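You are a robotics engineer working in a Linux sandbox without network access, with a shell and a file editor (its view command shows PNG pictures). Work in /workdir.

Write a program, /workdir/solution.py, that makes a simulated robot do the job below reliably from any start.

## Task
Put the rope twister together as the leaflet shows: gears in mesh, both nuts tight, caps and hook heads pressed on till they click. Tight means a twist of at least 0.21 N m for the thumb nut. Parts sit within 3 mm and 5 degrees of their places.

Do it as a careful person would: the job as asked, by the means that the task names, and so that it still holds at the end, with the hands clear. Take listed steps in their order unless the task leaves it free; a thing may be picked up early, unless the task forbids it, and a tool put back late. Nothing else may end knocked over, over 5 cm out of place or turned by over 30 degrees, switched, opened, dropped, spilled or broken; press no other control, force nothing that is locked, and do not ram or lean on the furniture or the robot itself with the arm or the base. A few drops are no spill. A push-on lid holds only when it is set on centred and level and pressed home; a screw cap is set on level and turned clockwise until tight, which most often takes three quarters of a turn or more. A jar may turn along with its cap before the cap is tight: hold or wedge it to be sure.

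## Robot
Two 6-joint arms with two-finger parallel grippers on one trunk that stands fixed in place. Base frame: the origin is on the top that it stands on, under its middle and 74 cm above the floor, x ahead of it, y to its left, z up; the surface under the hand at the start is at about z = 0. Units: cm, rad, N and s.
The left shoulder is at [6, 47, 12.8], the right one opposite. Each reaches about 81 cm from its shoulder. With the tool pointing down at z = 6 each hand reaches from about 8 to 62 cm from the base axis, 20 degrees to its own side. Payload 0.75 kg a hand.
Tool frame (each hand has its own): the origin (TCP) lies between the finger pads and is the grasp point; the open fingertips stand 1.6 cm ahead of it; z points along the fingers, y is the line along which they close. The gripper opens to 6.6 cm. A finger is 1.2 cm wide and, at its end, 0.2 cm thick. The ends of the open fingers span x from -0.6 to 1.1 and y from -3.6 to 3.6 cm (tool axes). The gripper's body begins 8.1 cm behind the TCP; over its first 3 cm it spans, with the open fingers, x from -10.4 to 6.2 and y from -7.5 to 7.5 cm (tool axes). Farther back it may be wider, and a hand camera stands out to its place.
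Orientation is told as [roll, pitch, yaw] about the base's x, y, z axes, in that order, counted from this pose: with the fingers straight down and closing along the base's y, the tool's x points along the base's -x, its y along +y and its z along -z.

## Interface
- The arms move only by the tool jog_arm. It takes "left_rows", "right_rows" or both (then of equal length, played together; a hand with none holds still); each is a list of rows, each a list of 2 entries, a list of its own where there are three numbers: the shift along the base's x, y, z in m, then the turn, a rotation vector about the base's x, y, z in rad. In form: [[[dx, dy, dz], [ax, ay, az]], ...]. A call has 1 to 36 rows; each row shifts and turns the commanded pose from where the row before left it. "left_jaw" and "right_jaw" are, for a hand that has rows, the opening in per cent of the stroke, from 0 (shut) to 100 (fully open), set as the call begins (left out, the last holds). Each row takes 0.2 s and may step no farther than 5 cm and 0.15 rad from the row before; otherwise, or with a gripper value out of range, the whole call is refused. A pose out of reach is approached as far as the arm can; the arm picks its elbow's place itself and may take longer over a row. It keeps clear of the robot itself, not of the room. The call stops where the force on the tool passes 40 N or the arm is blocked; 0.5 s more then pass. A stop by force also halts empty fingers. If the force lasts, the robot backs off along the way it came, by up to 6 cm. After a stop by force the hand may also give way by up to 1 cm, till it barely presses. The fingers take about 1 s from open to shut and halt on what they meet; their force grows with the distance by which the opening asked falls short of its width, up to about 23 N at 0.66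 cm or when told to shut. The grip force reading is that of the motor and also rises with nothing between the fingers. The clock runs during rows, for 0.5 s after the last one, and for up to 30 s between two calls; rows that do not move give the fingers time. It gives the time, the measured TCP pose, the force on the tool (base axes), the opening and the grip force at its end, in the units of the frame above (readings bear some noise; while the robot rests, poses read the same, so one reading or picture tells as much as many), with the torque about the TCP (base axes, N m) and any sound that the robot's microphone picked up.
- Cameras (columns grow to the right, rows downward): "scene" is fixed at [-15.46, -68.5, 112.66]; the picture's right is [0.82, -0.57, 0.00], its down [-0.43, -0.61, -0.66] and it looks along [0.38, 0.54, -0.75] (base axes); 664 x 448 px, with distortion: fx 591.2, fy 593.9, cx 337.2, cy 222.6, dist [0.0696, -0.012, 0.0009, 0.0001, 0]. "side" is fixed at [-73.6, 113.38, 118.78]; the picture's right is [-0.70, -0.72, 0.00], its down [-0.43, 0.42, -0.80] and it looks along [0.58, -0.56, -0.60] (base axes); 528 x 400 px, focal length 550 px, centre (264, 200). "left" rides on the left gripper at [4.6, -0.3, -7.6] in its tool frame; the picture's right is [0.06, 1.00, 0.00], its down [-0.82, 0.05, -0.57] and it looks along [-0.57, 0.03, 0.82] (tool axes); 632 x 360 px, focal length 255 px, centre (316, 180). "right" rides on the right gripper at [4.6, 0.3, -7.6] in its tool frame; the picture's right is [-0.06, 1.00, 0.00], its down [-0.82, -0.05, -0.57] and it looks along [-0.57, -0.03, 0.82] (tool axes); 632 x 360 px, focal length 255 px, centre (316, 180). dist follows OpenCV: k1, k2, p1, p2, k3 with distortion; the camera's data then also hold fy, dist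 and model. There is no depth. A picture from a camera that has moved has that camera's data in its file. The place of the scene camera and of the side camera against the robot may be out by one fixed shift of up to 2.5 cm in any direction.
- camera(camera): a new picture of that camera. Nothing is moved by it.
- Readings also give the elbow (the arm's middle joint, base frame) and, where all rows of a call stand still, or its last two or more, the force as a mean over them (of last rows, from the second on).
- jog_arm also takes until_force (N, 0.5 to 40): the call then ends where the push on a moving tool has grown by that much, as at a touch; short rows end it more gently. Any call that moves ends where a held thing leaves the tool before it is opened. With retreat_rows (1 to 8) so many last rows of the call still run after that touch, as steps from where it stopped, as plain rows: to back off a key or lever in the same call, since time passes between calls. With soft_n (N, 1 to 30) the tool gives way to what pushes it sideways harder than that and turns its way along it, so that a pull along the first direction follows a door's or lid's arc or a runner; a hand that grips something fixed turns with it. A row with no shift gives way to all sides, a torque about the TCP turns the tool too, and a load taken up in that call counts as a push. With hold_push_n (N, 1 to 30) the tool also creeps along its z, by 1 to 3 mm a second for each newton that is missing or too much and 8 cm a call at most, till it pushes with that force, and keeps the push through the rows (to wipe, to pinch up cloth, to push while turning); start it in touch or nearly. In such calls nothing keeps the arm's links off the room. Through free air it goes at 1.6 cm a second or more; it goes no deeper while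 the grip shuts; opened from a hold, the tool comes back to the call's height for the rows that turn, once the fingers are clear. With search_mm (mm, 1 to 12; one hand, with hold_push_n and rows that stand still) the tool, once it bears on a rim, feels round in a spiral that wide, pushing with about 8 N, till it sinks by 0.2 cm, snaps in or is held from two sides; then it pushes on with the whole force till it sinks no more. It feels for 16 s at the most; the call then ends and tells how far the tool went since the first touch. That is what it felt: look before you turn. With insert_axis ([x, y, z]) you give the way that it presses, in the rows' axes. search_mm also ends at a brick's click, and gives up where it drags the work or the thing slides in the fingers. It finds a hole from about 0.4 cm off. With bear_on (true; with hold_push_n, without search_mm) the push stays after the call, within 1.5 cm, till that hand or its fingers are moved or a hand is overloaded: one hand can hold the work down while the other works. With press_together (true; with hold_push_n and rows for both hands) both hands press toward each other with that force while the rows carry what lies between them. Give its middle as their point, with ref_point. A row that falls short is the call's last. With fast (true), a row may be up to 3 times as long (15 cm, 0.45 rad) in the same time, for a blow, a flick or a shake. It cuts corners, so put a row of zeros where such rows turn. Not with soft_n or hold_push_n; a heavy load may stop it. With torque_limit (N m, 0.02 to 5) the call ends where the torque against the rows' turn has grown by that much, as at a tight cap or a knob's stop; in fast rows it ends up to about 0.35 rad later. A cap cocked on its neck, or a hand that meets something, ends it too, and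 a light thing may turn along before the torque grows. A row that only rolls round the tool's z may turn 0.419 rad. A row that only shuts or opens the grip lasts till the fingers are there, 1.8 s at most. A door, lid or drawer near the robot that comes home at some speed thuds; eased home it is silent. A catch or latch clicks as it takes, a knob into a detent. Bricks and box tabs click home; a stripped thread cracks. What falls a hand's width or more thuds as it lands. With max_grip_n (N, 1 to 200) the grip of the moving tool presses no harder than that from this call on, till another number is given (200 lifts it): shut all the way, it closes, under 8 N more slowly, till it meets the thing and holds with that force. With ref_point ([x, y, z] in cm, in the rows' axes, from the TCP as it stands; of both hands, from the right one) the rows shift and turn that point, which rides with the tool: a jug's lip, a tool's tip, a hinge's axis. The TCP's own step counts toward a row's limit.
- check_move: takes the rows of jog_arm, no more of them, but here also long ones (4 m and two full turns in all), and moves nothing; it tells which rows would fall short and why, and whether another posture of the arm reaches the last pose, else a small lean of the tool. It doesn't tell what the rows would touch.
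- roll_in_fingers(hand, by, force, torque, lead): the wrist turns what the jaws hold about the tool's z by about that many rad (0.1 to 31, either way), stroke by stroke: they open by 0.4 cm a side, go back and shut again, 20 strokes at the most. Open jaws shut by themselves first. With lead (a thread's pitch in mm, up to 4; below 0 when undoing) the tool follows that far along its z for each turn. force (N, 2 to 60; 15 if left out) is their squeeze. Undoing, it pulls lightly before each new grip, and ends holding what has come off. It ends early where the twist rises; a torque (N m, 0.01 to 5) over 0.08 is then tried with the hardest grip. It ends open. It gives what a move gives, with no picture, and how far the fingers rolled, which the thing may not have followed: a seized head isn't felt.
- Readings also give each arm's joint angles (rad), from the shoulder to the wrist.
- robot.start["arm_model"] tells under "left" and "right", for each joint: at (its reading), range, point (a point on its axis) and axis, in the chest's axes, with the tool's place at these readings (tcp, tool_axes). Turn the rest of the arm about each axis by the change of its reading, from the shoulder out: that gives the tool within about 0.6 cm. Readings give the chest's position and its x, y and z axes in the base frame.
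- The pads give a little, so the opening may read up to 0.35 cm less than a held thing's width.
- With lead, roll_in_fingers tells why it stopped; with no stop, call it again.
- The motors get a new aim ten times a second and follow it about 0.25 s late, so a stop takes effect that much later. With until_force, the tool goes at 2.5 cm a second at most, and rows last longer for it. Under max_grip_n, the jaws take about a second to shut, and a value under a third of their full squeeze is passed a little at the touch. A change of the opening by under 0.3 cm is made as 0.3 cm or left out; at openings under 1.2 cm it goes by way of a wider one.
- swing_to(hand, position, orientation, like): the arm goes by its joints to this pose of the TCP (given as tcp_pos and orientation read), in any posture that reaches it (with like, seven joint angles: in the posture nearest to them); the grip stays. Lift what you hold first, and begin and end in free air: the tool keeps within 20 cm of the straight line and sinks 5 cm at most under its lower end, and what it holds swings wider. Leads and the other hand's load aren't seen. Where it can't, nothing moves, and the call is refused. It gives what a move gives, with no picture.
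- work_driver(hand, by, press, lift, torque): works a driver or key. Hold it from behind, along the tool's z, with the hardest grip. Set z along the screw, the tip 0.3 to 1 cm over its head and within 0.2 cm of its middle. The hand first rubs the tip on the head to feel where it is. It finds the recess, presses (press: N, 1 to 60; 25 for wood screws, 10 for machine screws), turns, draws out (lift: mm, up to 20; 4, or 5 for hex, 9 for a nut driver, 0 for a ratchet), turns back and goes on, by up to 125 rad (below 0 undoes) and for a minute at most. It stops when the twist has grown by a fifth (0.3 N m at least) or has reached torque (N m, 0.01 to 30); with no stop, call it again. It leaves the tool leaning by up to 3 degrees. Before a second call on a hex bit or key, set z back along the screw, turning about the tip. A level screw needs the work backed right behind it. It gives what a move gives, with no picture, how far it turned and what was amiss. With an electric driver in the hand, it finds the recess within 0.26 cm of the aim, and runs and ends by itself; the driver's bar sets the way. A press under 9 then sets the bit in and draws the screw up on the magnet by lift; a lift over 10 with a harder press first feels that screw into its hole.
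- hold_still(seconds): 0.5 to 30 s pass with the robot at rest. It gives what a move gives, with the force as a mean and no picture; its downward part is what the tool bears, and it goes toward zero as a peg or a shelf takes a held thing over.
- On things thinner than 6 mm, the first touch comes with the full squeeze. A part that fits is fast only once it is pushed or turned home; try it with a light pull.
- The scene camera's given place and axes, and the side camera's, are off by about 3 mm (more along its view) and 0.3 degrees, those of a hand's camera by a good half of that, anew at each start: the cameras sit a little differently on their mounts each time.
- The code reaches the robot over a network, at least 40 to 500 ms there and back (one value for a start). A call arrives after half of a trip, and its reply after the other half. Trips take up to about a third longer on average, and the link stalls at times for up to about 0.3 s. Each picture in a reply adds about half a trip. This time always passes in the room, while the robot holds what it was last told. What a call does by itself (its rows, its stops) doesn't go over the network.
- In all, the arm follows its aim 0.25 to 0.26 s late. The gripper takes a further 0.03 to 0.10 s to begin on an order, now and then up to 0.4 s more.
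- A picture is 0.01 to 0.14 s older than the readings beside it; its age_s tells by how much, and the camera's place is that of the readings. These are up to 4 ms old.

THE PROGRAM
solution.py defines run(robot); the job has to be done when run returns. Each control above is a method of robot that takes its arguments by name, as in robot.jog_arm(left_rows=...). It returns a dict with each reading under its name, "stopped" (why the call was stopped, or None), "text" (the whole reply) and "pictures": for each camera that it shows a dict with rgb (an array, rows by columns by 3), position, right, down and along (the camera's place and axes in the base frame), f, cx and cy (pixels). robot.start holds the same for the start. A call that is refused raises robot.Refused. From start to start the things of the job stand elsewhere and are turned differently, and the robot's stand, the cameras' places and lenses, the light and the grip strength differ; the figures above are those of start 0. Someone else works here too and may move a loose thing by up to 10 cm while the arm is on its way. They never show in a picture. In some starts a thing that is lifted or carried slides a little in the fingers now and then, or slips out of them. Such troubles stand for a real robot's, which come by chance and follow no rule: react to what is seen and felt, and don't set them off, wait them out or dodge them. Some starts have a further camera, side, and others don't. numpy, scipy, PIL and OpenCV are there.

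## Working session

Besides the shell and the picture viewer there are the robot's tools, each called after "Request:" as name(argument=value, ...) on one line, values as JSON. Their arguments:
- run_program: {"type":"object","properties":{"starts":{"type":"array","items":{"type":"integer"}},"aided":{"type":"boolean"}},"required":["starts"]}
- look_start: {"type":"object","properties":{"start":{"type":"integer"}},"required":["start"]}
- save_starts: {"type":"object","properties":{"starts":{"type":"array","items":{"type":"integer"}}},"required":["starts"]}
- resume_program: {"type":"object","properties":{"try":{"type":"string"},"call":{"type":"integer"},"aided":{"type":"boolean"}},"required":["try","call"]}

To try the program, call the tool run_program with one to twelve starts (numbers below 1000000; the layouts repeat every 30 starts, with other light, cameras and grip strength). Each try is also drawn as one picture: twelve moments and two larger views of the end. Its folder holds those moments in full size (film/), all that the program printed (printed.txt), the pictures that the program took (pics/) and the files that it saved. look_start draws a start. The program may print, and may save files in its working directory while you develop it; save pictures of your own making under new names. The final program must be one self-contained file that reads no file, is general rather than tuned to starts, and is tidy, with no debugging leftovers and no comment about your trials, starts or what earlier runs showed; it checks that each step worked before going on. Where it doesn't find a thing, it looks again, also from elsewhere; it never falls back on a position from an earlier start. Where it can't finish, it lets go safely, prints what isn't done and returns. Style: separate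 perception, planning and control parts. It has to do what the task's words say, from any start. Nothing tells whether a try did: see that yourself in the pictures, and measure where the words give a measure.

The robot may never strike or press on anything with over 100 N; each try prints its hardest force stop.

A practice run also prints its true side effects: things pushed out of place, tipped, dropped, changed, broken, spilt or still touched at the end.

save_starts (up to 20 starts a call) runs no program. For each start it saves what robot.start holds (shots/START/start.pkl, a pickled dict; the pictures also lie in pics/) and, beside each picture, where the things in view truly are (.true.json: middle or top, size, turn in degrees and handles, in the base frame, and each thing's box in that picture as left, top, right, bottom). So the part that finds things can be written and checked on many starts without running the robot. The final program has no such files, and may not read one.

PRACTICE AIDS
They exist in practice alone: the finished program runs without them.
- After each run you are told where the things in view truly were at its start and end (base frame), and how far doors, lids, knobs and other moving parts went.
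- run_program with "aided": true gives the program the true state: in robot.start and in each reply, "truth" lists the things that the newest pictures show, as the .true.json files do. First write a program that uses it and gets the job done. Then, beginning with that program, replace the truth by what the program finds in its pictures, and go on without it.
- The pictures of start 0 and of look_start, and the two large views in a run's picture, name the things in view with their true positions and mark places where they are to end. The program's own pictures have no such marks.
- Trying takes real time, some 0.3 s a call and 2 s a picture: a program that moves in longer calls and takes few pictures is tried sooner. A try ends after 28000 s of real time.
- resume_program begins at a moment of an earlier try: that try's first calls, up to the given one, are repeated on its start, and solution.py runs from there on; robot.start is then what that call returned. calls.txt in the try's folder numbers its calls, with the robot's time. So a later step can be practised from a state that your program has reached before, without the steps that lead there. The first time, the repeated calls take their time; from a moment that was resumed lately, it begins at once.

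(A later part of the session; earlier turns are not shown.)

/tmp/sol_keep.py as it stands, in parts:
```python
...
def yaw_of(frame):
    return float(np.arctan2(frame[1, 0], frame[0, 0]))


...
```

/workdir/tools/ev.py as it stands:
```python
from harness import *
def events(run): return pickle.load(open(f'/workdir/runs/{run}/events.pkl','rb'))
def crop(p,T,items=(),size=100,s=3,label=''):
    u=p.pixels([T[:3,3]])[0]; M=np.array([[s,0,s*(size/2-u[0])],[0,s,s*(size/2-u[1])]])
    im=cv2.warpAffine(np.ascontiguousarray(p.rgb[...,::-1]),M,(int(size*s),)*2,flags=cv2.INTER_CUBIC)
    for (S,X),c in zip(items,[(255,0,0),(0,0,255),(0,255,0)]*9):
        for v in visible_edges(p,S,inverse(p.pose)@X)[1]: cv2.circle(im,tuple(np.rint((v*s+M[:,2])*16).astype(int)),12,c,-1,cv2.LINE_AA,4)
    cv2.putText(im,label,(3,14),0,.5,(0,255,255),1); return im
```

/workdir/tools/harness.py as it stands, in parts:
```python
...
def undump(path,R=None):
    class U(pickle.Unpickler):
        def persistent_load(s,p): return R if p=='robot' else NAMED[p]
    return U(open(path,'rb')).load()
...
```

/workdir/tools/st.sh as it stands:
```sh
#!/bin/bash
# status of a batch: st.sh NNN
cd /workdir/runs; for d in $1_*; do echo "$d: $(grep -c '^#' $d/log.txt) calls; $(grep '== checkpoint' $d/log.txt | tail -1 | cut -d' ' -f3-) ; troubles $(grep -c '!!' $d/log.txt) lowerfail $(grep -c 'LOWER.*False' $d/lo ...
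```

```bash
cd /workdir; cp -r src /tmp/src_035; bash tools/st.sh 035; grep -E "DROP|!!|SEARCH|EXAMINE|  find|strange|on pin|PICK.*tilt [1-9][0-9]|checkpoint.*filled|STOP|stopped|force" runs/035_start100/log.txt | cut -c1-210
```

```text
035_start100: 1473 calls; 2442 filled 15 hook head real 4142 cpu 687 ; troubles 14 lowerfail 0 stocks 22 
035_start101: 1045 calls; 1659 filled 15 hook head real 2607 cpu 400 ; troubles 8 lowerfail 0 stocks 12 
035_start102: 819 calls; 1280 filled 15 hook head real 2162 cpu 324 ; troubles 5 lowerfail 1 stocks 7 
035_start103: 903 calls; 1414 filled 15 hook head real 2753 cpu 439 ; troubles 6 lowerfail 1 stocks 8 
== checkpoint 106 filled 1 centre gear real 130 cpu 18
DROP tipped small gear [([9.5, 18.2, 2.0], 0), ([24.1, -5.6, 2.0], 0), ([10.6, 14.4, 1.3], 114)]
!! TROUBLE a part is not where it should be
  on pin small gear False
SEARCH
  strange [15 53] [12 14] [ 8 58] [21 24] [30  7] [ 8 42]* [11 45]* [10 37]*
EXAMINE [15.  53.2]
  find small gear 1.8 0.24 [12.44 54.01 2.61] yaw -149 tilt 155.2 TRUE [9.0, 18.4, 2.0] yaw 112.0 tilt 0
EXAMINE [11.5 13.8]
  find small gear 16.9 0.64 [11.52 12.79 2.14] yaw 38 tilt 113.6 TRUE [10.5, 14.3, 1.3] yaw -161.0 tilt 114
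SEARCHED missing [] strays [('small gear', '[11.52 12.79 2.14] yaw 38 tilt 113.6')] outdated False
PICK small gear left [11.52 12.79 2.14] yaw 38 tilt 113.6 lean 1.44 wt 0.56 op 1.6 cost 5.3 spot [12.00 11.00 0.00] yaw -6 tilt 0.0
SEARCH
EXAMINE [12.1 11.3]
  find small gear 22.9 0.73 [12.20 11.51 0.00] yaw 4 tilt 0.0 TRUE [12.1, 11.4, 2.0] yaw -131.0 tilt 0
  find hook head 4.8 0.31 [12.18 11.53 1.50] yaw -155 tilt 161.7 TRUE [14.5, 15.2, 1.0] yaw 102.0 tilt 90
  strange [16 16] [70 53] [21 24] [21 20] [17 49]* [ 2 37]* [11 50]* [10 37]*
EXAMINE [15.8 15.5]
  find hook head 13.2 0.65 [16.58 15.72 1.11] yaw 102 tilt 89.8 TRUE [14.5, 15.2, 1.0] yaw 102.0 tilt 90
SEARCHED missing [] strays [('hook head', '[16.58 15.72 1.11] yaw 102 tilt 89.8')] outdated False
PICK hook head left [16.58 15.72 1.11] yaw 102 tilt 89.8 lean 1.05 wt 0.52 op 1.6 cost 4.4 spot [17.00 16.00 0.00] yaw -100 tilt 0.0
!! TROUBLE the fingers did not get round the hook head
SEARCH
EXAMINE [ 18.  -14.4]
  find hook head 1.0 0.10 [17.29 -13.22 -0.07] yaw 141 tilt 58.8 TRUE [24.9, -14.0, 2.1] yaw 140.0 tilt 0
  strange [16 16] [21 20] [21 17] [21 23] [16 52]* [10 50]* [ 8 42]* [11 45]*
SEARCHED missing [] strays [] outdated False
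== checkpoint 374 filled 2 small gear real 591 cpu 130
== checkpoint 399 filled 3 small gear real 619 cpu 133
== checkpoint 422 filled 4 small gear real 647 cpu 135
== checkpoint 466 filled 5 crank gear real 714 cpu 148
== checkpoint 489 filled 6 spacer real 748 cpu 151
== checkpoint 535 filled 7 spacer real 804 cpu 154
== checkpoint 558 filled 8 horseshoe plate real 839 cpu 162
DROP carry thumb nut [([44.9, -15.3, 0.9], 0), ([20.2, 3.9, 0.9], 180)]
!! TROUBLE a part is not where it should be
  on pin thumb nut False
SEARCH
EXAMINE [20.5  4. ]
  find thumb nut 16.4 0.71 [20.38 4.09 1.92] yaw 72 tilt 179.0 TRUE [20.2, 3.9, 0.9] yaw 144.0 tilt 180
EXAMINE [13.7 15.5]
  find hook head 12.8 0.63 [16.59 15.73 1.07] yaw 102 tilt 89.9 TRUE [14.5, 15.2, 1.0] yaw 102.0 tilt 90
  strange [ 7 58] [21 23] [10 51]* [ 8 42]* [2 5]* [-4  2]* [11 45]* [16 43]*
SEARCHED missing [] strays [('thumb nut', '[20.38 4.09 1.92] yaw 72 tilt 179.0'), ('hook head', '[16.59 15.73 1.07] yaw 102 tilt 89.9')] outdated False
PICK hook head left [16.59 15.73 1.07] yaw 102 tilt 89.9 lean 1.05 wt 0.52 op 1.6 cost 2.8 spot [17.00 16.00 0.00] yaw -85 tilt 0.0
SEARCH
EXAMINE [20.4  4.1]
  find thumb nut 17.3 0.73 [20.38 4.05 1.89] yaw 72 tilt 179.2 TRUE [20.2, 3.9, 0.9] yaw 144.0 tilt 180
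EXAMINE [16.4 15.8]
  find hook head 12.9 0.66 [16.44 15.98 0.00] yaw -82 tilt 0.0 TRUE [16.4, 15.8, 2.1] yaw -82.0 tilt 0
  strange [70 56] [17 50]* [10 50]* [ 2 37]* [16 43]* [10 44]* [ 8 42]* [-4 41]*
SEARCHED missing [] strays [('thumb nut', '[20.38 4.05 1.89] yaw 72 tilt 179.2')] outdated False
PICK thumb nut right [20.38 4.05 1.89] yaw 72 tilt 179.2 lean 2.36 wt 0.77 op 1.6 cost 8.2 spot [22.00 1.00 0.00] yaw 93 tilt 0.0
SEARCH
  strange [22  0] [15 53] [ 71 -14] [10 52]* [ 8 42]* [11 44]* [16 43]* [-4 41]*
EXAMINE [22.   0.5]
  find thumb nut 10.5 0.56 [22.89 -0.11 1.55] yaw 56 tilt 90.5 TRUE [21.9, 0.2, 1.5] yaw 57.0 tilt 90
SEARCHED missing [] strays [('thumb nut', '[22.89 -0.11 1.55] yaw 56 tilt 90.5')] outdated False
PICK thumb nut right [22.89 -0.11 1.55] yaw 56 tilt 90.5 lean 1.05 wt 0.54 op 1.6 cost 2.9 spot [23.00 0.00 0.00] yaw -26 tilt 0.0
!! TROUBLE a move of the right arm was refused
  on pin thumb nut False
SEARCH
EXAMINE [22.4  0.4]
  find thumb nut 16.2 0.75 [22.38 0.57 0.00] yaw 26 tilt 0.0 TRUE [22.1, 0.5, 0.9] yaw -47.0 tilt 0
  strange [70 53] [17 50]* [ 2 37]* [-1 -5]* [ 9 43]* [10 50]* [10 37]* [16 43]*
SEARCHED missing [] strays [] outdated False
# 999 t2272 jog_ l 28 [-0.   -0.01 -0.  ] {'torque_limit': 0.12} -> [33.9, 22.45, 6.37] F [-1.1, 2.7, 1.6] op 2.79 stopped in row 3 (left hand): the torque grew by the amount asked; the commanded pose is now th
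# 1020 t2304 jog_ l 28 [-0.   -0.01 -0.  ] {'torque_limit': 0.12} -> [33.95, 22.46, 6.3] F [0.0, 0.4, -0.3] op 2.84 stopped in row 2 (left hand): the torque grew by the amount asked; the commanded pose is now t
== checkpoint 1034 filled 9 thumb nut real 1920 cpu 283
DROP carry thumb nut [([22.9, -0.7, 0.9], 0), ([34.0, 22.4, 5.0], 0)]
!! TROUBLE a part is not where it should be
  on pin thumb nut False
SEARCH
EXAMINE [22.9 -0.5]
  find thumb nut 14.5 0.71 [23.14 -0.56 0.00] yaw 61 tilt 0.0 TRUE [22.9, -0.7, 0.9] yaw -84.0 tilt 0
  strange [16 51]* [10 50]* [11 45]* [16 43]* [ 8 42]* [-4 41]* [ 2 37]* [-5 -2]*
SEARCHED missing [] strays [] outdated False
!! TROUBLE a part is not where it should be
  on pin thumb nut False
SEARCH
EXAMINE [23.  -7.9]
  find thumb nut 13.7 0.67 [22.92 -7.92 0.00] yaw 60 tilt 0.0 TRUE [22.6, -8.1, 0.9] yaw -84.0 tilt 0
  strange [21 23] [16 52]* [16 43]* [ 8 42]* [10 51]* [11 45]* [2 5]* [-4 41]*
SEARCHED missing [] strays [] outdated False
# 1299 t2945 jog_ l 28 [-0.   -0.01 -0.  ] {'torque_limit': 0.12} -> [24.93, 22.43, 6.4] F [2.9, -1.9, 6.1] op 2.75 stopped in row 3 (left hand): the torque grew by the amount asked; the commanded pose is now t
# 1311 t2963 jog_ l 28 [-0.   -0.01 -0.  ] {'torque_limit': 0.12} -> [24.9, 22.43, 6.19] F [1.1, -2.9, 2.3] op 2.84 stopped in row 2 (left hand): the torque grew by the amount asked; the commanded pose is now t
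== checkpoint 1327 filled 10 thumb nut real 2371 cpu 322
DROP over axle cap [([32.2, -14.0, 0.8], 0), ([27.4, 15.0, 3.9], 90)]
!! TROUBLE a part is not where it should be
  on pin axle cap False
SEARCH
  strange [70 53] [17 49]* [10 50]* [ 2 37]* [10 44]* [16 42]* [2 4]* [ 8 42]*
EXAMINE [70.2 53.2]
# 1395 t3127 jog_ l 14 [26.29 29.58 -5.49] {'left_jaw': 100.0} -> [58.74, 42.49, 17.03] F [2.3, -0.7, 6.5] op 6.6 stopped in row 13 (left hand): the force on the tool passed its limit at 41 N (the readings are 
!! TROUBLE the left arm was stopped on its way
  on pin axle cap True
SEARCH
  strange [52 42] [70 46] [ 71 -16] [16 52]* [ 8 42]* [11 45]* [10 51]* [16 43]*
EXAMINE [51.8 42.5]
  find axle cap 3.0 0.32 [50.41 40.65 1.43] yaw 28 tilt 71.7 TRUE [27.4, 15.0, 3.9] yaw 5.0 tilt 90
EXAMINE [70.5 45.8]
  find axle cap 2.4 0.40 [69.82 44.39 -0.53] yaw -41 tilt 114.2 TRUE [27.4, 15.0, 3.9] yaw 5.0 tilt 90
SEARCHED missing [] strays [('axle cap', '[69.82 44.39 -0.53] yaw -41 tilt 114.2')] outdated False
== checkpoint 1514 filled 11 axle cap real 2619 cpu 362
!! TROUBLE no axle cap is to be seen within reach
SEARCH
  strange [ 46 -18] [42  0] [43 -6] [70 56] [70 -9] [ 62 -16] [ 58 -18] [ 70 -16]
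EXAMINE [ 45.5 -18.5]
  find axle cap 3.6 0.31 [48.56 -14.74 2.35] yaw -113 tilt 92.2 TRUE [27.4, 15.0, 3.9] yaw 5.0 tilt 90
EXAMINE [42.  0.]
  find axle cap 3.5 0.31 [42.80 4.54 1.60] yaw -131 tilt 120.1 TRUE [27.4, 15.0, 3.9] yaw 5.0 tilt 90
EXAMINE [42.8 -5.5]
  find axle cap 2.3 0.21 [43.67 -4.63 0.15] yaw 119 tilt 97.7 TRUE [27.4, 15.0, 3.9] yaw 5.0 tilt 90
EXAMINE [70.  55.8]
# 1586 t3593 jog_ l 7 [10.51 21.06 -4.08] {'left_jaw': 100.0} -> [58.01, 44.36, 16.65] F [2.6, -0.7, 7.2] op 6.58 stopped in row 6 (left hand): the force on the tool passed its limit at 48 N (the readings are f
!! TROUBLE the left arm was stopped on its way
  on pin axle cap True
SEARCH
  strange [ 47 -18] [ 71 -13] [43  2] [42  8] [43 -4] [ 46 -14] [41 23] [ 60 -18]
EXAMINE [ 47.  -18.5]
  find axle cap 2.3 0.23 [49.88 -14.69 2.56] yaw 83 tilt 91.0 TRUE [27.4, 15.0, 3.9] yaw 5.0 tilt 90
EXAMINE [ 71.  -12.8]
# 1656 t3777 jog_ r 32 [-6.63  6.36 -1.61] {'right_jaw': 100.0} -> [61.0, -20.87, 12.3] F [9.3, 3.6, 3.8] op 6.6 stopped in row 1 (right hand): the force on the tool passed its limit at 40 N (the readings are f
!! TROUBLE the right arm was stopped on its way
  on pin axle cap True
SEARCH
  strange [15 54] [ 36 -14] [42 28] [ 56 -10] [ 50 -18] [ 50 -12] [70 -6] [ 54 -16]
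EXAMINE [15.  53.5]
  find axle cap 1.4 0.31 [10.97 56.18 0.95] yaw -6 tilt 21.6 TRUE [29.5, 19.7, 6.1] yaw -148.0 tilt 0
EXAMINE [ 36.2 -14.2]
  find axle cap 2.9 0.25 [35.97 -10.40 -0.16] yaw -10 tilt 68.2 TRUE [27.4, 15.0, 3.9] yaw 10.0 tilt 91
EXAMINE [41.8 27.5]
  find axle cap 5.0 0.40 [43.70 23.45 3.29] yaw -12 tilt 50.0 TRUE [29.5, 19.7, 6.1] yaw -148.0 tilt 0
SEARCHED missing [] strays [('axle cap', '[43.70 23.45 3.29] yaw -12 tilt 50.0')] outdated False
PICK axle cap left [43.70 23.45 3.29] yaw -12 tilt 50.0 lean 0.13 wt 0.78 op 1.6 cost 2.3 spot [38.00 33.00 0.00] yaw 36 tilt 0.0
SEARCH
EXAMINE [45.3 21.6]
  find axle cap 4.2 0.36 [42.00 22.40 1.51] yaw 114 tilt 84.2 TRUE [29.5, 19.7, 6.1] yaw -148.0 tilt 0
  strange [ 39 -12] [42 30] [70 52] [ 50 -13] [ 56 -13] [40 -6] [-5 -4] [41 16]
SEARCHED missing [] strays [('axle cap', '[42.00 22.40 1.51] yaw 114 tilt 84.2')] outdated False
PICK axle cap left [42.00 22.40 1.51] yaw 114 tilt 84.2 lean 1.57 wt 0.64 op 1.6 cost 8.4 spot [36.00 35.00 0.00] yaw -52 tilt 0.0
!! TROUBLE a part is not where it should be
  on pin axle cap True
SEARCH
  strange [ 39 -11] [ 56 -14] [44 30] [ 48 -13] [42 16] [43 21] [40 -6] [40 -1]
EXAMINE [ 39.  -10.8]
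  find axle cap 2.8 0.25 [39.63 -6.92 0.73] yaw 35 tilt 67.7 TRUE [27.4, 15.0, 3.9] yaw 10.0 tilt 91
EXAMINE [ 56.  -13.5]
  find axle cap 0.5 0.07 [52.77 -11.12 -0.37] yaw 23 tilt 74.7 TRUE [27.4, 15.0, 3.9] yaw 10.0 tilt 91
EXAMINE [44.  29.5]
# 1883 t4413 jog_ r 26 [-19.78  16.94   0.24] {'right_jaw': 100.0} -> [47.66, -7.99, 11.36] F [4.6, 3.3, 2.2] op 6.6 stopped in row 13 (right hand): the arm was blocked (hand on something outside); the commande
!! TROUBLE the right arm was stopped on its way
  on pin axle cap False
SEARCH
  strange [ 48 -12] [32  2] [33 -4] [38 -7] [42 -9] [ 51 -10] [52 -6] [44 17]
EXAMINE [ 48.  -12.2]
  find axle cap 1.9 0.20 [46.59 -12.56 0.91] yaw -41 tilt 65.6 TRUE [27.4, 15.0, 3.9] yaw 10.0 tilt 91
  find hook head 1.9 0.15 [46.76 -11.84 0.33] yaw 165 tilt 79.2 TRUE [31.6, 1.9, 1.0] yaw -124.0 tilt 90
EXAMINE [31.5  2.2]
  find axle cap 3.7 0.31 [31.05 3.18 1.14] yaw -8 tilt 73.2 TRUE [27.5, 15.0, 3.9] yaw 11.0 tilt 91
  find hook head 13.3 0.66 [33.54 0.96 1.09] yaw -123 tilt 90.8 TRUE [31.6, 1.9, 1.0] yaw -124.0 tilt 90
EXAMINE [33.  -3.5]
  find axle cap 0.7 0.12 [32.07 0.98 0.15] yaw -38 tilt 82.5 TRUE [27.5, 15.0, 3.9] yaw 11.0 tilt 91
EXAMINE [38.5 -7.2]
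  find axle cap 1.0 0.11 [43.07 -11.49 1.43] yaw -176 tilt 23.6 TRUE [27.5, 15.0, 3.9] yaw 11.0 tilt 91
EXAMINE [41.8 -9.2]
  find axle cap 2.2 0.21 [44.97 -11.93 1.66] yaw 143 tilt 123.9 TRUE [27.5, 15.0, 3.9] yaw 11.0 tilt 91
  find axle cap 6.8 0.48 [27.70 14.40 4.03] yaw 7 tilt 91.1 TRUE [27.5, 15.0, 3.9] yaw 11.0 tilt 91
SEARCHED missing [] strays [('hook head', '[33.54 0.96 1.09] yaw -123 tilt 90.8'), ('axle cap', '[27.70 14.40 4.03] yaw 7 tilt 91.1')] outdated False
PICK axle cap left [27.70 14.40 4.03] yaw 7 tilt 91.1 lean 1.44 wt 0.16 op 1.6 cost 10.5 spot [15.00 23.00 0.00] yaw -174 tilt 0.0
SEARCH
EXAMINE [15.3 22.7]
  find axle cap 9.3 0.70 [15.04 23.53 1.06] yaw 21 tilt 90.5 TRUE [15.3, 22.7, 0.9] yaw -160.0 tilt 90
  find hook head 5.3 0.38 [15.30 22.87 1.19] yaw 128 tilt 171.1 TRUE [16.4, 15.8, 2.1] yaw -82.0 tilt 0
  strange [17 49] [33  1] [ 46 -14] [70 55] [ 54 -16] [ 62 -16] [46 -8] [ 58 -11]
EXAMINE [17. 49.]
  find hook head 1.0 0.18 [15.42 49.33 1.90] yaw 101 tilt 162.5 TRUE [16.4, 15.9, 2.1] yaw -81.0 tilt 0
EXAMINE [32.8  1.2]
  find hook head 12.8 0.65 [33.50 0.99 1.06] yaw -124 tilt 89.9 TRUE [31.6, 1.9, 1.0] yaw -124.0 tilt 90
SEARCHED missing [] strays [('axle cap', '[15.04 23.53 1.06] yaw 21 tilt 90.5'), ('hook head', '[33.50 0.99 1.06] yaw -124 tilt 89.9')] outdated False
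PICK hook head left [33.50 0.99 1.06] yaw -124 tilt 89.9 lean 1.05 wt 0.52 op 1.6 cost 3.7 spot [30.00 3.00 0.00] yaw 74 tilt 0.0
SEARCH
EXAMINE [15.3 22.8]
  find axle cap 9.5 0.75 [15.56 22.12 0.98] yaw 21 tilt 87.6 TRUE [15.3, 22.7, 0.9] yaw -160.0 tilt 90
EXAMINE [29.9  3.4]
  find hook head 14.0 0.70 [29.87 3.29 0.00] yaw 73 tilt 0.0 TRUE [29.7, 3.1, 2.1] yaw 71.0 tilt 0
  strange [15 53] [ 46 -14] [ 60 -16] [ 66 -14] [46 -9] [ 55 -16] [71 -6] [ 8 42]*
SEARCHED missing [] strays [('axle cap', '[15.56 22.12 0.98] yaw 21 tilt 87.6')] outdated False
PICK axle cap left [15.56 22.12 0.98] yaw 21 tilt 87.6 lean 1.05 wt 0.50 op 1.6 cost 3.2 spot [16.00 22.00 0.00] yaw -98 tilt 0.0
!! TROUBLE the fingers did not get round the axle cap
SEARCH
EXAMINE [15.3 22.8]
  find axle cap 9.2 0.69 [15.08 23.53 1.07] yaw 20 tilt 90.3 TRUE [15.3, 22.7, 0.9] yaw -160.0 tilt 90
  strange [ 46 -14] [ 62 -16] [ 54 -16] [70 54] [46 -9] [ 69 -14] [16 50]* [ 2 37]*
SEARCHED missing [] strays [('axle cap', '[15.08 23.53 1.07] yaw 20 tilt 90.3')] outdated False
PICK axle cap left [15.08 23.53 1.07] yaw 20 tilt 90.3 lean 1.05 wt 0.55 op 1.6 cost 3.8 spot [17.00 23.00 0.00] yaw 100 tilt 0.0
SEARCH
EXAMINE [16.6 22.8]
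  find axle cap 11.9 0.80 [16.63 22.88 0.00] yaw 1 tilt 0.0 TRUE [16.6, 22.8, 0.8] yaw 163.0 tilt 0
  strange [ 45 -13] [ 62 -16] [ 57 -16] [ 71 -10] [46 -8] [ 65 -13] [47 -4] [17 51]*
SEARCHED missing [] strays [] outdated False
== checkpoint 2321 filled 12 axle cap real 3989 cpu 677
== checkpoint 2356 filled 13 hook head real 4034 cpu 680
== checkpoint 2389 filled 14 hook head real 4081 cpu 683
== checkpoint 2442 filled 15 hook head real 4142 cpu 687
```

```bash
cd /workdir; for s in 101 102 103; do echo == $s; grep -E "DROP|!!|EXAMINE|  find|on pin.*True|PICK.*tilt [1-9][0-9]|PICK.*wt 0.[0-9]* op 0|STOP|passed|blocked|REFUSED|SEARCHED missing \['" runs/035_start$s/log.txt | sed 's/yaw [-0-9.]* //g' | cut -c1-150; done
```

```text
== 101
DROP over small gear [([34.5, 20.0, 3.8], 0), ([39.0, 12.1, 3.8], 0), ([28.1, 13.4, 3.8], 0)]
!! TROUBLE a part is not where it should be
EXAMINE [15. 53.]
  find small gear 1.1 0.14 [13.73 51.09 2.92] tilt 153.5 TRUE [34.5, 20.0, 3.8] tilt 0
EXAMINE [ -5.2 -14.2]
  find small gear 1.2 0.08 [-6.70 -12.23 0.61] tilt 115.8 TRUE [28.1, 13.4, 3.8] tilt 0
EXAMINE [ 8.  55.5]
  find small gear 0.0 0.00 [5.28 52.99 0.84] tilt 160.9 TRUE [34.5, 20.0, 3.8] tilt 0
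EXAMINE [11. 52.]
  find small gear 1.1 0.15 [10.33 53.81 3.11] tilt 93.9 TRUE [34.5, 20.0, 3.8] tilt 0
EXAMINE [10. 45.]
  find small gear 1.3 0.17 [8.69 43.32 0.63] tilt 22.8 TRUE [34.5, 20.0, 3.8] tilt 0
  find small gear 20.2 0.65 [28.08 14.09 1.93] tilt 0.1 TRUE [28.1, 13.4, 3.8] tilt 0
EXAMINE [20.9 22.3]
  find small gear 22.9 0.74 [20.95 22.24 0.00] tilt 0.0 TRUE [21.2, 21.6, 2.0] tilt 0
  on pin small gear True
  on pin small gear True
DROP tipped spacer [([8.4, 34.7, 0.7], 0), ([49.6, 18.7, 0.7], 180)]
!! TROUBLE a part is not where it should be
EXAMINE [49.5 19.9]
  find spacer 5.2 0.39 [49.46 19.93 0.00] tilt 0.0 TRUE [49.6, 18.7, 0.7] tilt 180
  on pin small gear True
  on pin small gear True
  on pin small gear True
!! TROUBLE the spacer has slid in the fingers
!! TROUBLE the spacer has slid in the fingers
EXAMINE [16.8 27.1]
  find spacer 7.4 0.56 [16.88 27.05 0.00] tilt 0.0 TRUE [17.2, 26.6, 0.7] tilt 0
  on pin small gear True
  on pin small gear True
  on pin small gear True
!! TROUBLE a part is not where it should be
EXAMINE [21.4 11.6]
  find thumb nut 16.5 0.76 [21.47 11.81 0.00] tilt 0.0 TRUE [21.5, 11.3, 0.9] tilt 0
DROP over thumb nut [([39.0, 17.4, 5.0], 0), ([24.5, 21.6, 0.9], 180)]
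!! TROUBLE a part is not where it should be
EXAMINE [24.2 22.3]
  find thumb nut 16.0 0.70 [24.26 22.30 1.88] tilt 179.3 TRUE [24.5, 21.6, 0.9] tilt 180
PICK thumb nut left [24.26 22.30 1.88] tilt 179.3 lean 2.36 wt 0.77 op 1.6 cost 8.4 spot [20.00 25.00 0.00] tilt 0.0
EXAMINE [20.5 25. ]
  find thumb nut 11.2 0.59 [20.64 23.84 1.54] tilt 89.7 TRUE [20.7, 24.1, 1.5] tilt 90
PICK thumb nut left [20.64 23.84 1.54] tilt 89.7 lean 1.05 wt 0.54 op 1.6 cost 2.9 spot [21.00 24.00 0.00] tilt 0.0
!! TROUBLE the fingers did not get round the thumb nut
EXAMINE [20.2 25. ]
  find thumb nut 12.2 0.63 [20.64 23.86 1.55] tilt 89.4 TRUE [20.7, 24.1, 1.5] tilt 90
PICK thumb nut left [20.64 23.86 1.55] tilt 89.4 lean 0.92 wt 0.66 op 1.6 cost 3.8 spot [21.00 24.00 0.00] tilt 0.0
EXAMINE [20.9 23.9]
  find thumb nut 16.6 0.78 [20.93 23.92 0.00] tilt 0.0 TRUE [21.2, 23.3, 0.9] tilt 0
DROP tipped hook head [([17.1, 16.5, 2.1], 0), ([12.8, 11.6, 1.0], 90), ([16.3, -0.8, 2.1], 0)]
!! TROUBLE a part is not where it should be
EXAMINE [13.8 11.2]
  find hook head 12.9 0.63 [13.95 10.37 1.13] tilt 90.3 TRUE [12.8, 11.6, 1.0] tilt 90
PICK hook head left [13.95 10.37 1.13] tilt 90.3 lean 1.05 wt 0.53 op 1.6 cost 2.9 spot [20.00 12.00 0.00] tilt 0.0
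EXAMINE [19.9 11.8]
  find hook head 13.3 0.67 [19.91 11.87 0.00] tilt 0.0 TRUE [19.9, 11.4, 2.1] tilt 0
== 102
!! TROUBLE a part is not where it should be
EXAMINE [47.9 31.6]
  find small gear 21.2 0.69 [47.79 31.52 0.00] tilt 0.0 TRUE [48.0, 31.7, 2.0] tilt 0
DROP over small gear [([51.6, -21.1, 2.0], 0), ([32.5, 27.5, 1.3], 116), ([39.0, 12.2, 3.8], 0)]
!! TROUBLE a part is not where it should be
EXAMINE [32.8 28.8]
  find small gear 16.0 0.57 [33.21 28.84 2.29] tilt 115.5 TRUE [32.5, 27.5, 1.3] tilt 116
PICK small gear left [33.21 28.84 2.29] tilt 115.5 lean 1.44 wt 0.58 op 1.6 cost 4.2 spot [31.00 29.00 0.00] tilt 0.0
EXAMINE [29.6 28.5]
  find small gear 23.2 0.74 [29.66 28.60 0.00] tilt 0.0 TRUE [29.9, 28.8, 2.0] tilt 0
  on pin small gear True
DROP tipped spacer [([20.0, 21.9, 0.7], 0), ([37.3, 26.7, 0.7], 0)]
!! TROUBLE a part is not where it should be
EXAMINE [37.1 26.5]
  find spacer 12.6 0.75 [37.05 26.48 0.00] tilt 0.0 TRUE [37.3, 26.7, 0.7] tilt 0
  on pin small gear True
  on pin small gear True
  on pin small gear True
DROP tipped horseshoe plate [([34.2, 40.1, 0.5], 0)]
!! TROUBLE a part is not where it should be
EXAMINE [33.5 39.2]
  find horseshoe plate 29.6 0.73 [33.50 39.23 0.00] tilt 0.0 TRUE [34.2, 40.1, 0.5] tilt 0
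  on pin small gear True
  on pin small gear True
  on pin small gear True
DROP over thumb nut [([29.1, -13.3, 0.9], 0), ([47.1, 21.5, 0.9], 0)]
!! TROUBLE a part is not where it should be
EXAMINE [47.  21.2]
  find thumb nut 15.6 0.73 [46.89 21.29 0.00] tilt 0.0 TRUE [47.1, 21.5, 0.9] tilt 0
== 103
DROP over small gear [([36.7, -17.2, 2.0], 0), ([44.9, -0.2, 2.0], 0), ([37.5, 10.3, 3.8], 0)]
!! TROUBLE a part is not where it should be
EXAMINE [16.2 53. ]
  find small gear 1.4 0.18 [13.75 51.23 3.55] tilt 154.3 TRUE [37.5, 10.3, 3.8] tilt 0
EXAMINE [ -5.2 -14.8]
  find small gear 2.0 0.11 [-7.64 -10.78 -0.10] tilt 65.1 TRUE [36.7, -17.2, 2.0] tilt 0
EXAMINE [ 7.2 56.8]
  find small gear 0.0 0.00 [7.91 53.78 0.68] tilt 23.0 TRUE [37.5, 10.3, 3.8] tilt 0
EXAMINE [-5.2 27.8]
  find small gear 1.9 0.14 [-6.08 24.43 1.35] tilt 76.9 TRUE [37.5, 10.3, 3.8] tilt 0
EXAMINE [ 8.5 42. ]
  find small gear 1.3 0.16 [7.11 39.26 0.02] tilt 152.7 TRUE [37.5, 10.3, 3.8] tilt 0
  find small gear 14.9 0.55 [38.18 10.57 1.89] tilt 0.3 TRUE [37.5, 10.3, 3.8] tilt 0
EXAMINE [22.   9.2]
  find small gear 23.4 0.75 [21.98 9.28 0.00] tilt 0.0 TRUE [21.3, 9.0, 2.0] tilt 0
DROP carry small gear [([34.5, 19.9, 3.8], 0), ([23.4, 7.5, 2.0], 0), ([39.0, 12.1, 3.8], 0)]
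!! TROUBLE a part is not where it should be
EXAMINE [24.1  7.7]
  find small gear 23.7 0.75 [24.01 7.79 0.00] tilt 0.0 TRUE [23.4, 7.5, 2.0] tilt 0
  on pin small gear True
  on pin small gear True
DROP tipped crank gear [([30.1, -4.1, 3.2], 0)]
!! TROUBLE a part is not where it should be
EXAMINE [30.4 -3.5]
  find crank gear 26.0 0.64 [30.50 -3.63 0.00] tilt 0.0 TRUE [30.1, -4.1, 3.2] tilt 0
  on pin small gear True
  on pin small gear True
  on pin small gear True
DROP carry spacer [([46.7, 3.4, 0.7], 0), ([39.0, 17.4, 2.5], 0)]
!! TROUBLE a part is not where it should be
EXAMINE [47.5  3.6]
  find spacer 10.2 0.64 [47.52 3.67 0.00] tilt 0.0 TRUE [46.7, 3.4, 0.7] tilt 0
  on pin small gear True
  on pin small gear True
  on pin small gear True
!! TROUBLE the right arm was stopped as it rose
EXAMINE [ 45.5 -15.4]
  find thumb nut 7.0 0.45 [45.38 -15.48 0.00] tilt 0.0 TRUE [44.6, -15.7, 0.9] tilt 0
!! TROUBLE a part is not where it should be
EXAMINE [19.4 -4. ]
  find thumb nut 11.1 0.58 [19.50 -4.35 0.00] tilt 0.0 TRUE [18.9, -4.4, 0.9] tilt 0
EXAMINE [ 9.5 33.5]
  find hook head 6.8 0.46 [9.82 32.51 0.00] tilt 0.0 TRUE [9.3, 32.4, 2.1] tilt 0
```

View /workdir/runs/035_start100/film.png

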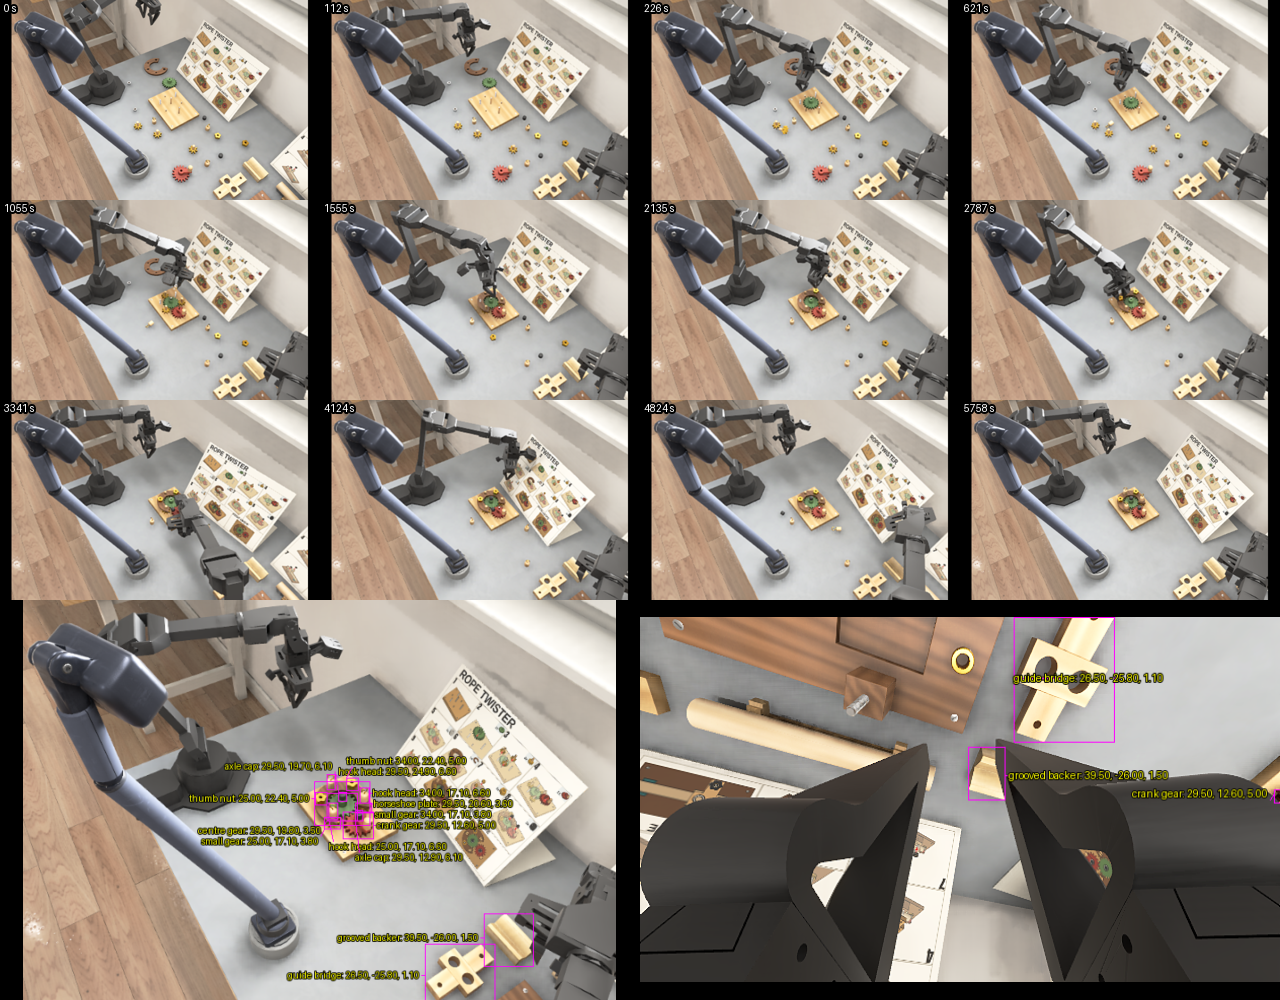

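```bash
cd /workdir
python3 - <<'EOF'
import sys; sys.path.insert(0,'/workdir/tools')
from ev import *
ims=[]
for s in (100,101,102,103):
    run='035_start%d'%s; ck=min(int(f.split('/')[-1][:-4]) for f in glob.glob(f'/workdir/runs/{run}/ck/*.pkl'))
    a=undump(f'/workdir/runs/{run}/ck/{ck}.pkl'); b=a.bench; print(s,b.base[:2,3].round(1),b.leaflet[:2,3],round(yaw_of(b.leaflet),2))
    im=cv2.cvtColor((255*b.table.odd.clip(0,1)).astype(np.uint8),cv2.COLOR_GRAY2BGR); im[...,2]=np.maximum(im[...,2],90*(b.table.seen<.3)); im[...,0]=np.maximum(im[...,0],120*(b.ground>0))
    ims.append(im[::-1,::-1])
top=np.hstack(ims)
sc=[cv2.resize(cv2.imread(f),(768,518)) for f in ('runs/035_start100/film/'+sorted(os.listdir('runs/035_start100/film'))[0],'runs/035_start102/film/'+sorted(os.listdir('runs/035_start102/film'))[0])]
cv2.imwrite('/tmp/v.png',np.vstack([top,np.hstack(sc)]))
EOF
```

```text
100 [29.6 20. ] [46.25 18.5 ] 0.03
101 [34.4 15.6] [52. 14.] 0.03
102 [34.2 14.5] [51.5 12.5] 0.0
103 [35.2 15. ] [52.5 13. ] 0.0
```

View /tmp/v.png

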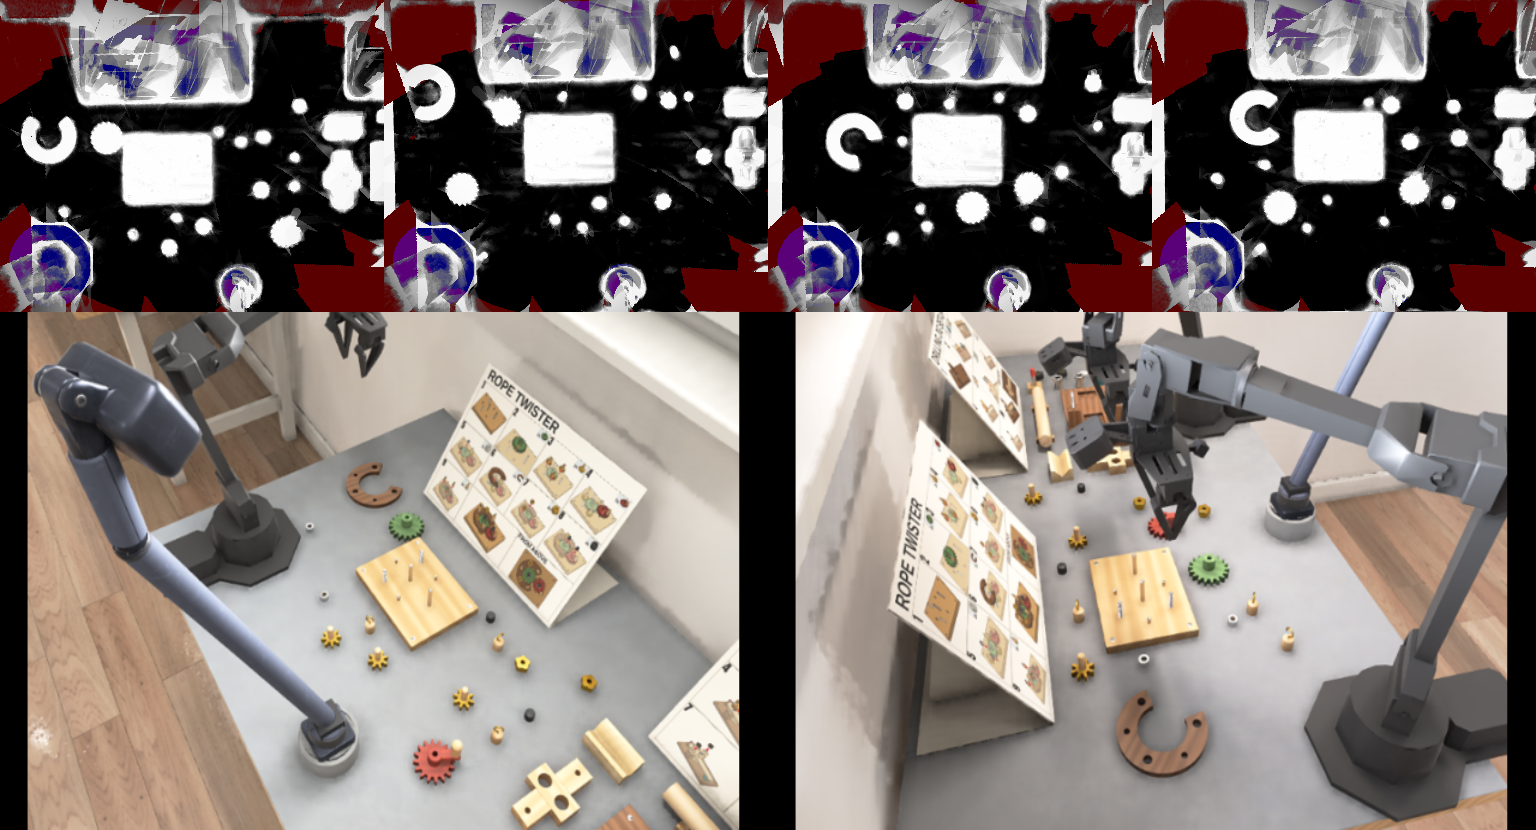

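```bash
cd /workdir; grep -B14 "did not get round" runs/035_start100/log.txt runs/035_start101/log.txt -h | cut -c1-190; echo; grep -B12 -h "was refused" runs/035_start100/log.txt | cut -c1-330
```

```text
# 282 t651 jog_ l 9 [-14.38  -8.61  -7.41] {'left_jaw': 54.55} -> [14.67, 15.96, 8.25] F [1.1, 6.6, -1.1] op 3.59  
  sight l (0.0 -0.0 0.0|-0 -0 -0)
  again True 0.98 [16.62 15.73 1.20] yaw 102 tilt 89.7 (0.4 0.1 0.9|-0 0 1) TRUE [14.5, 15.2, 1.0] yaw 102.0 tilt 90
# 284 t654 jog_ l 10 [ 0.09  0.27 -4.62]  -> [14.75, 15.89, 4.01] F [-0.3, -0.9, 4.1] op 3.59  
   miss (-0.1 3.5 -5.5|28 -1 -2) 0.57
  sight l (0.1 0.1 0.1|0 -0 0)
  again True 0.97 [16.60 15.71 1.29] yaw 102 tilt 89.7 (-0.2 -0.2 0.9|-0 1 6) TRUE [14.5, 15.2, 1.0] yaw 102.0 tilt 90
# 286 t658 jog_ l 12 [-0.01 -0.4   0.62]  -> [14.7, 15.47, 4.58] F [0.0, -0.9, 3.1] op 3.59  
   miss (-0.4 -0.4 -0.6|2 -0 -0) 0.58
# 287 t660 jog_ l 5 [ 0.03  0.06 -2.79]  -> [14.95, 15.32, 2.34] F [1.1, 1.0, 14.8] op 3.52  
# 288 t661 jog_ l 2 [ 0.01  0.01 -0.55]  -> [15.11, 15.22, 2.16] F [0.8, 3.4, 19.2] op 3.5  
   descended (3.1 -2.9 3.8|-26 -11 9) 0.56
  sight l (0.1 0.1 0.1|0 -0 1)
  down hook head 0.95
!! TROUBLE the fingers did not get round the hook head
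--
SEARCHED missing [] strays [('axle cap', '[15.56 22.12 0.98] yaw 21 tilt 87.6')] outdated False
PICK axle cap left [15.56 22.12 0.98] yaw 21 tilt 87.6 lean 1.05 wt 0.50 op 1.6 cost 3.2 spot [16.00 22.00 0.00] yaw -98 tilt 0.0
# 2160 t5201 jog_ l 36 [-11.46  -1.01  -5.38] {'left_jaw': 51.52} -> [17.78, 22.81, 10.33] F [3.9, -4.4, 0.1] op 3.41  hardest press of base, trunk or arm so far: 40 N | stops so far: 4, the
# 2161 t5203 jog_ l 9 [-2.52  0.4  -1.82] {'left_jaw': 51.52} -> [15.27, 23.24, 8.99] F [1.5, -1.7, 2.5] op 3.41  hardest press of base, trunk or arm so far: 40 N | stops so far: 4, the hard
  sight l (-0.0 -0.0 -0.0|-0 0 0)
  again True 0.83 [15.64 22.12 1.02] yaw 22 tilt 87.6 (0.8 0.0 0.5|0 -1 14) TRUE [15.3, 22.7, 0.9] yaw -160.0 tilt 90
# 2163 t5207 jog_ l 11 [-0.07  0.29 -4.58]  -> [15.15, 23.41, 4.57] F [0.9, -0.2, 5.3] op 3.41  hardest press of base, trunk or arm so far: 40 N | stops so far: 4, the hardest at 48 N
   miss (0.2 -0.3 -0.8|17 -2 -4) 0.31
  sight l (-0.0 -0.0 -0.0|-0 0 0)
  again True 0.84 [15.58 22.20 1.14] yaw 21 tilt 87.6 (-0.6 0.8 1.2|0 1 -7) TRUE [15.3, 22.7, 0.9] yaw -160.0 tilt 90
# 2165 t5208 jog_ l 5 [-0.02 -0.02 -2.43]  -> [15.16, 23.39, 4.26] F [0.6, 0.8, 4.3] op 3.41  left hand out of reach, approached as far as the arm can: row 2 (row 2: the arm would meet the r
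   descended (0.6 -1.4 21.3|17 -2 2) 0.29
  sight l (-0.0 0.0 -0.0|-0 0 -0)
  down axle cap 0.84
!! TROUBLE the fingers did not get round the axle cap
--
PICK thumb nut left [20.64 23.84 1.54] yaw -162 tilt 89.7 lean 1.05 wt 0.54 op 1.6 cost 2.9 spot [21.00 24.00 0.00] yaw 6 tilt 0.0
# 1045 t2054 jog_ l 36 [-10.85   4.46  -5.32] {'left_jaw': 67.42} -> [23.56, 22.97, 10.75] F [5.5, -5.1, -1.1] op 4.4  
# 1046 t2056 jog_ l 9 [-2.58  0.95 -0.81] {'left_jaw': 67.42} -> [20.98, 23.92, 10.04] F [3.6, -6.3, -1.4] op 4.4  
  sight l (0.0 0.1 -0.1|0 0 1)
  again True 0.76 [20.62 23.86 1.52] yaw -164 tilt 89.7 (-0.1 0.1 -0.2|-0 -0 -40) TRUE [20.7, 24.1, 1.5] yaw 18.0 tilt 90
# 1048 t2059 jog_ l 11 [ 0.12  0.56 -4.84]  -> [21.12, 24.45, 5.79] F [1.0, 0.2, 5.4] op 4.4  
   miss (1.5 -1.5 -4.6|22 16 2) 0.34
  again True 0.64 [20.60 23.83 1.41] yaw -164 tilt 89.7 (-0.2 -0.2 -1.1|-1 4 1) TRUE [20.7, 24.1, 1.5] yaw 18.0 tilt 90
# 1050 t2062 jog_ l 12 [-0.14  0.15  0.36]  -> [20.96, 24.65, 6.17] F [1.8, 0.5, 3.9] op 4.4  
   miss (-0.3 0.2 0.2|0 -1 -2) 0.34
# 1051 t2063 jog_ l 7 [ 0.04  0.28 -3.79]  -> [20.99, 24.7, 4.34] F [0.4, 0.4, 4.0] op 4.4  left hand out of reach, approached as far as the arm can: row 4 (row 4: the arm would meet the rob
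   descended (-0.5 -0.0 19.0|-0 2 0) 0.32
  sight l (-0.0 -0.0 -0.0|0 0 -0)
  down thumb nut 0.60
!! TROUBLE the fingers did not get round the thumb nut

# 837 t1894 jog_ r 1 [0. 0. 0.] {'right_jaw': 0.0} -> [20.87, 0.89, 1.54] F [-0.2, 2.6, 5.9] op 2.75  
  sight r (-0.0 0.1 0.1|-0 -0 0)
  pinched (-0.7 -1.2 0.3|-342 248 -44)
  load 62 [ 1.13 -0.    1.31] bias (0.0 -0.0 -0.4|-0 -21 0)
# 839 t1896 jog_ r 5 [0.07 0.4  6.67]  -> [20.83, 0.88, 5.46] F [-0.7, -1.2, -5.5] op 2.75  
  sight r (0.1 -0.0 0.1|0 -0 -0)
  follow True 0.96 (0.0 0.0 0.0|-2 0 2) [22.83 -0.24 5.23] yaw 53 tilt 90.2 TRUE [21.9, 0.1, 5.3] yaw 53.0 tilt 90
SETDOWN [23.00 0.00 0.00] yaw -26 tilt 0.0
# 841 t1901 jog_ r 18 [ 1.72 -1.51 -0.97]  -> [22.66, -0.13, 7.36] F [2.1, 0.5, 2.9] op 2.75  
  sight r (-0.0 0.1 0.1|0 -0 0)
  follow True 0.99 (-0.2 -0.1 -0.1|2 -9 -12) [23.06 -0.09 5.61] yaw -26 tilt 15.1 TRUE [22.8, -0.2, 6.4] yaw -58.0 tilt 16
# 843 jog_arm REFUSED row 20 steps farther than a row can; nothing moved
!! TROUBLE a move of the right arm was refused
```

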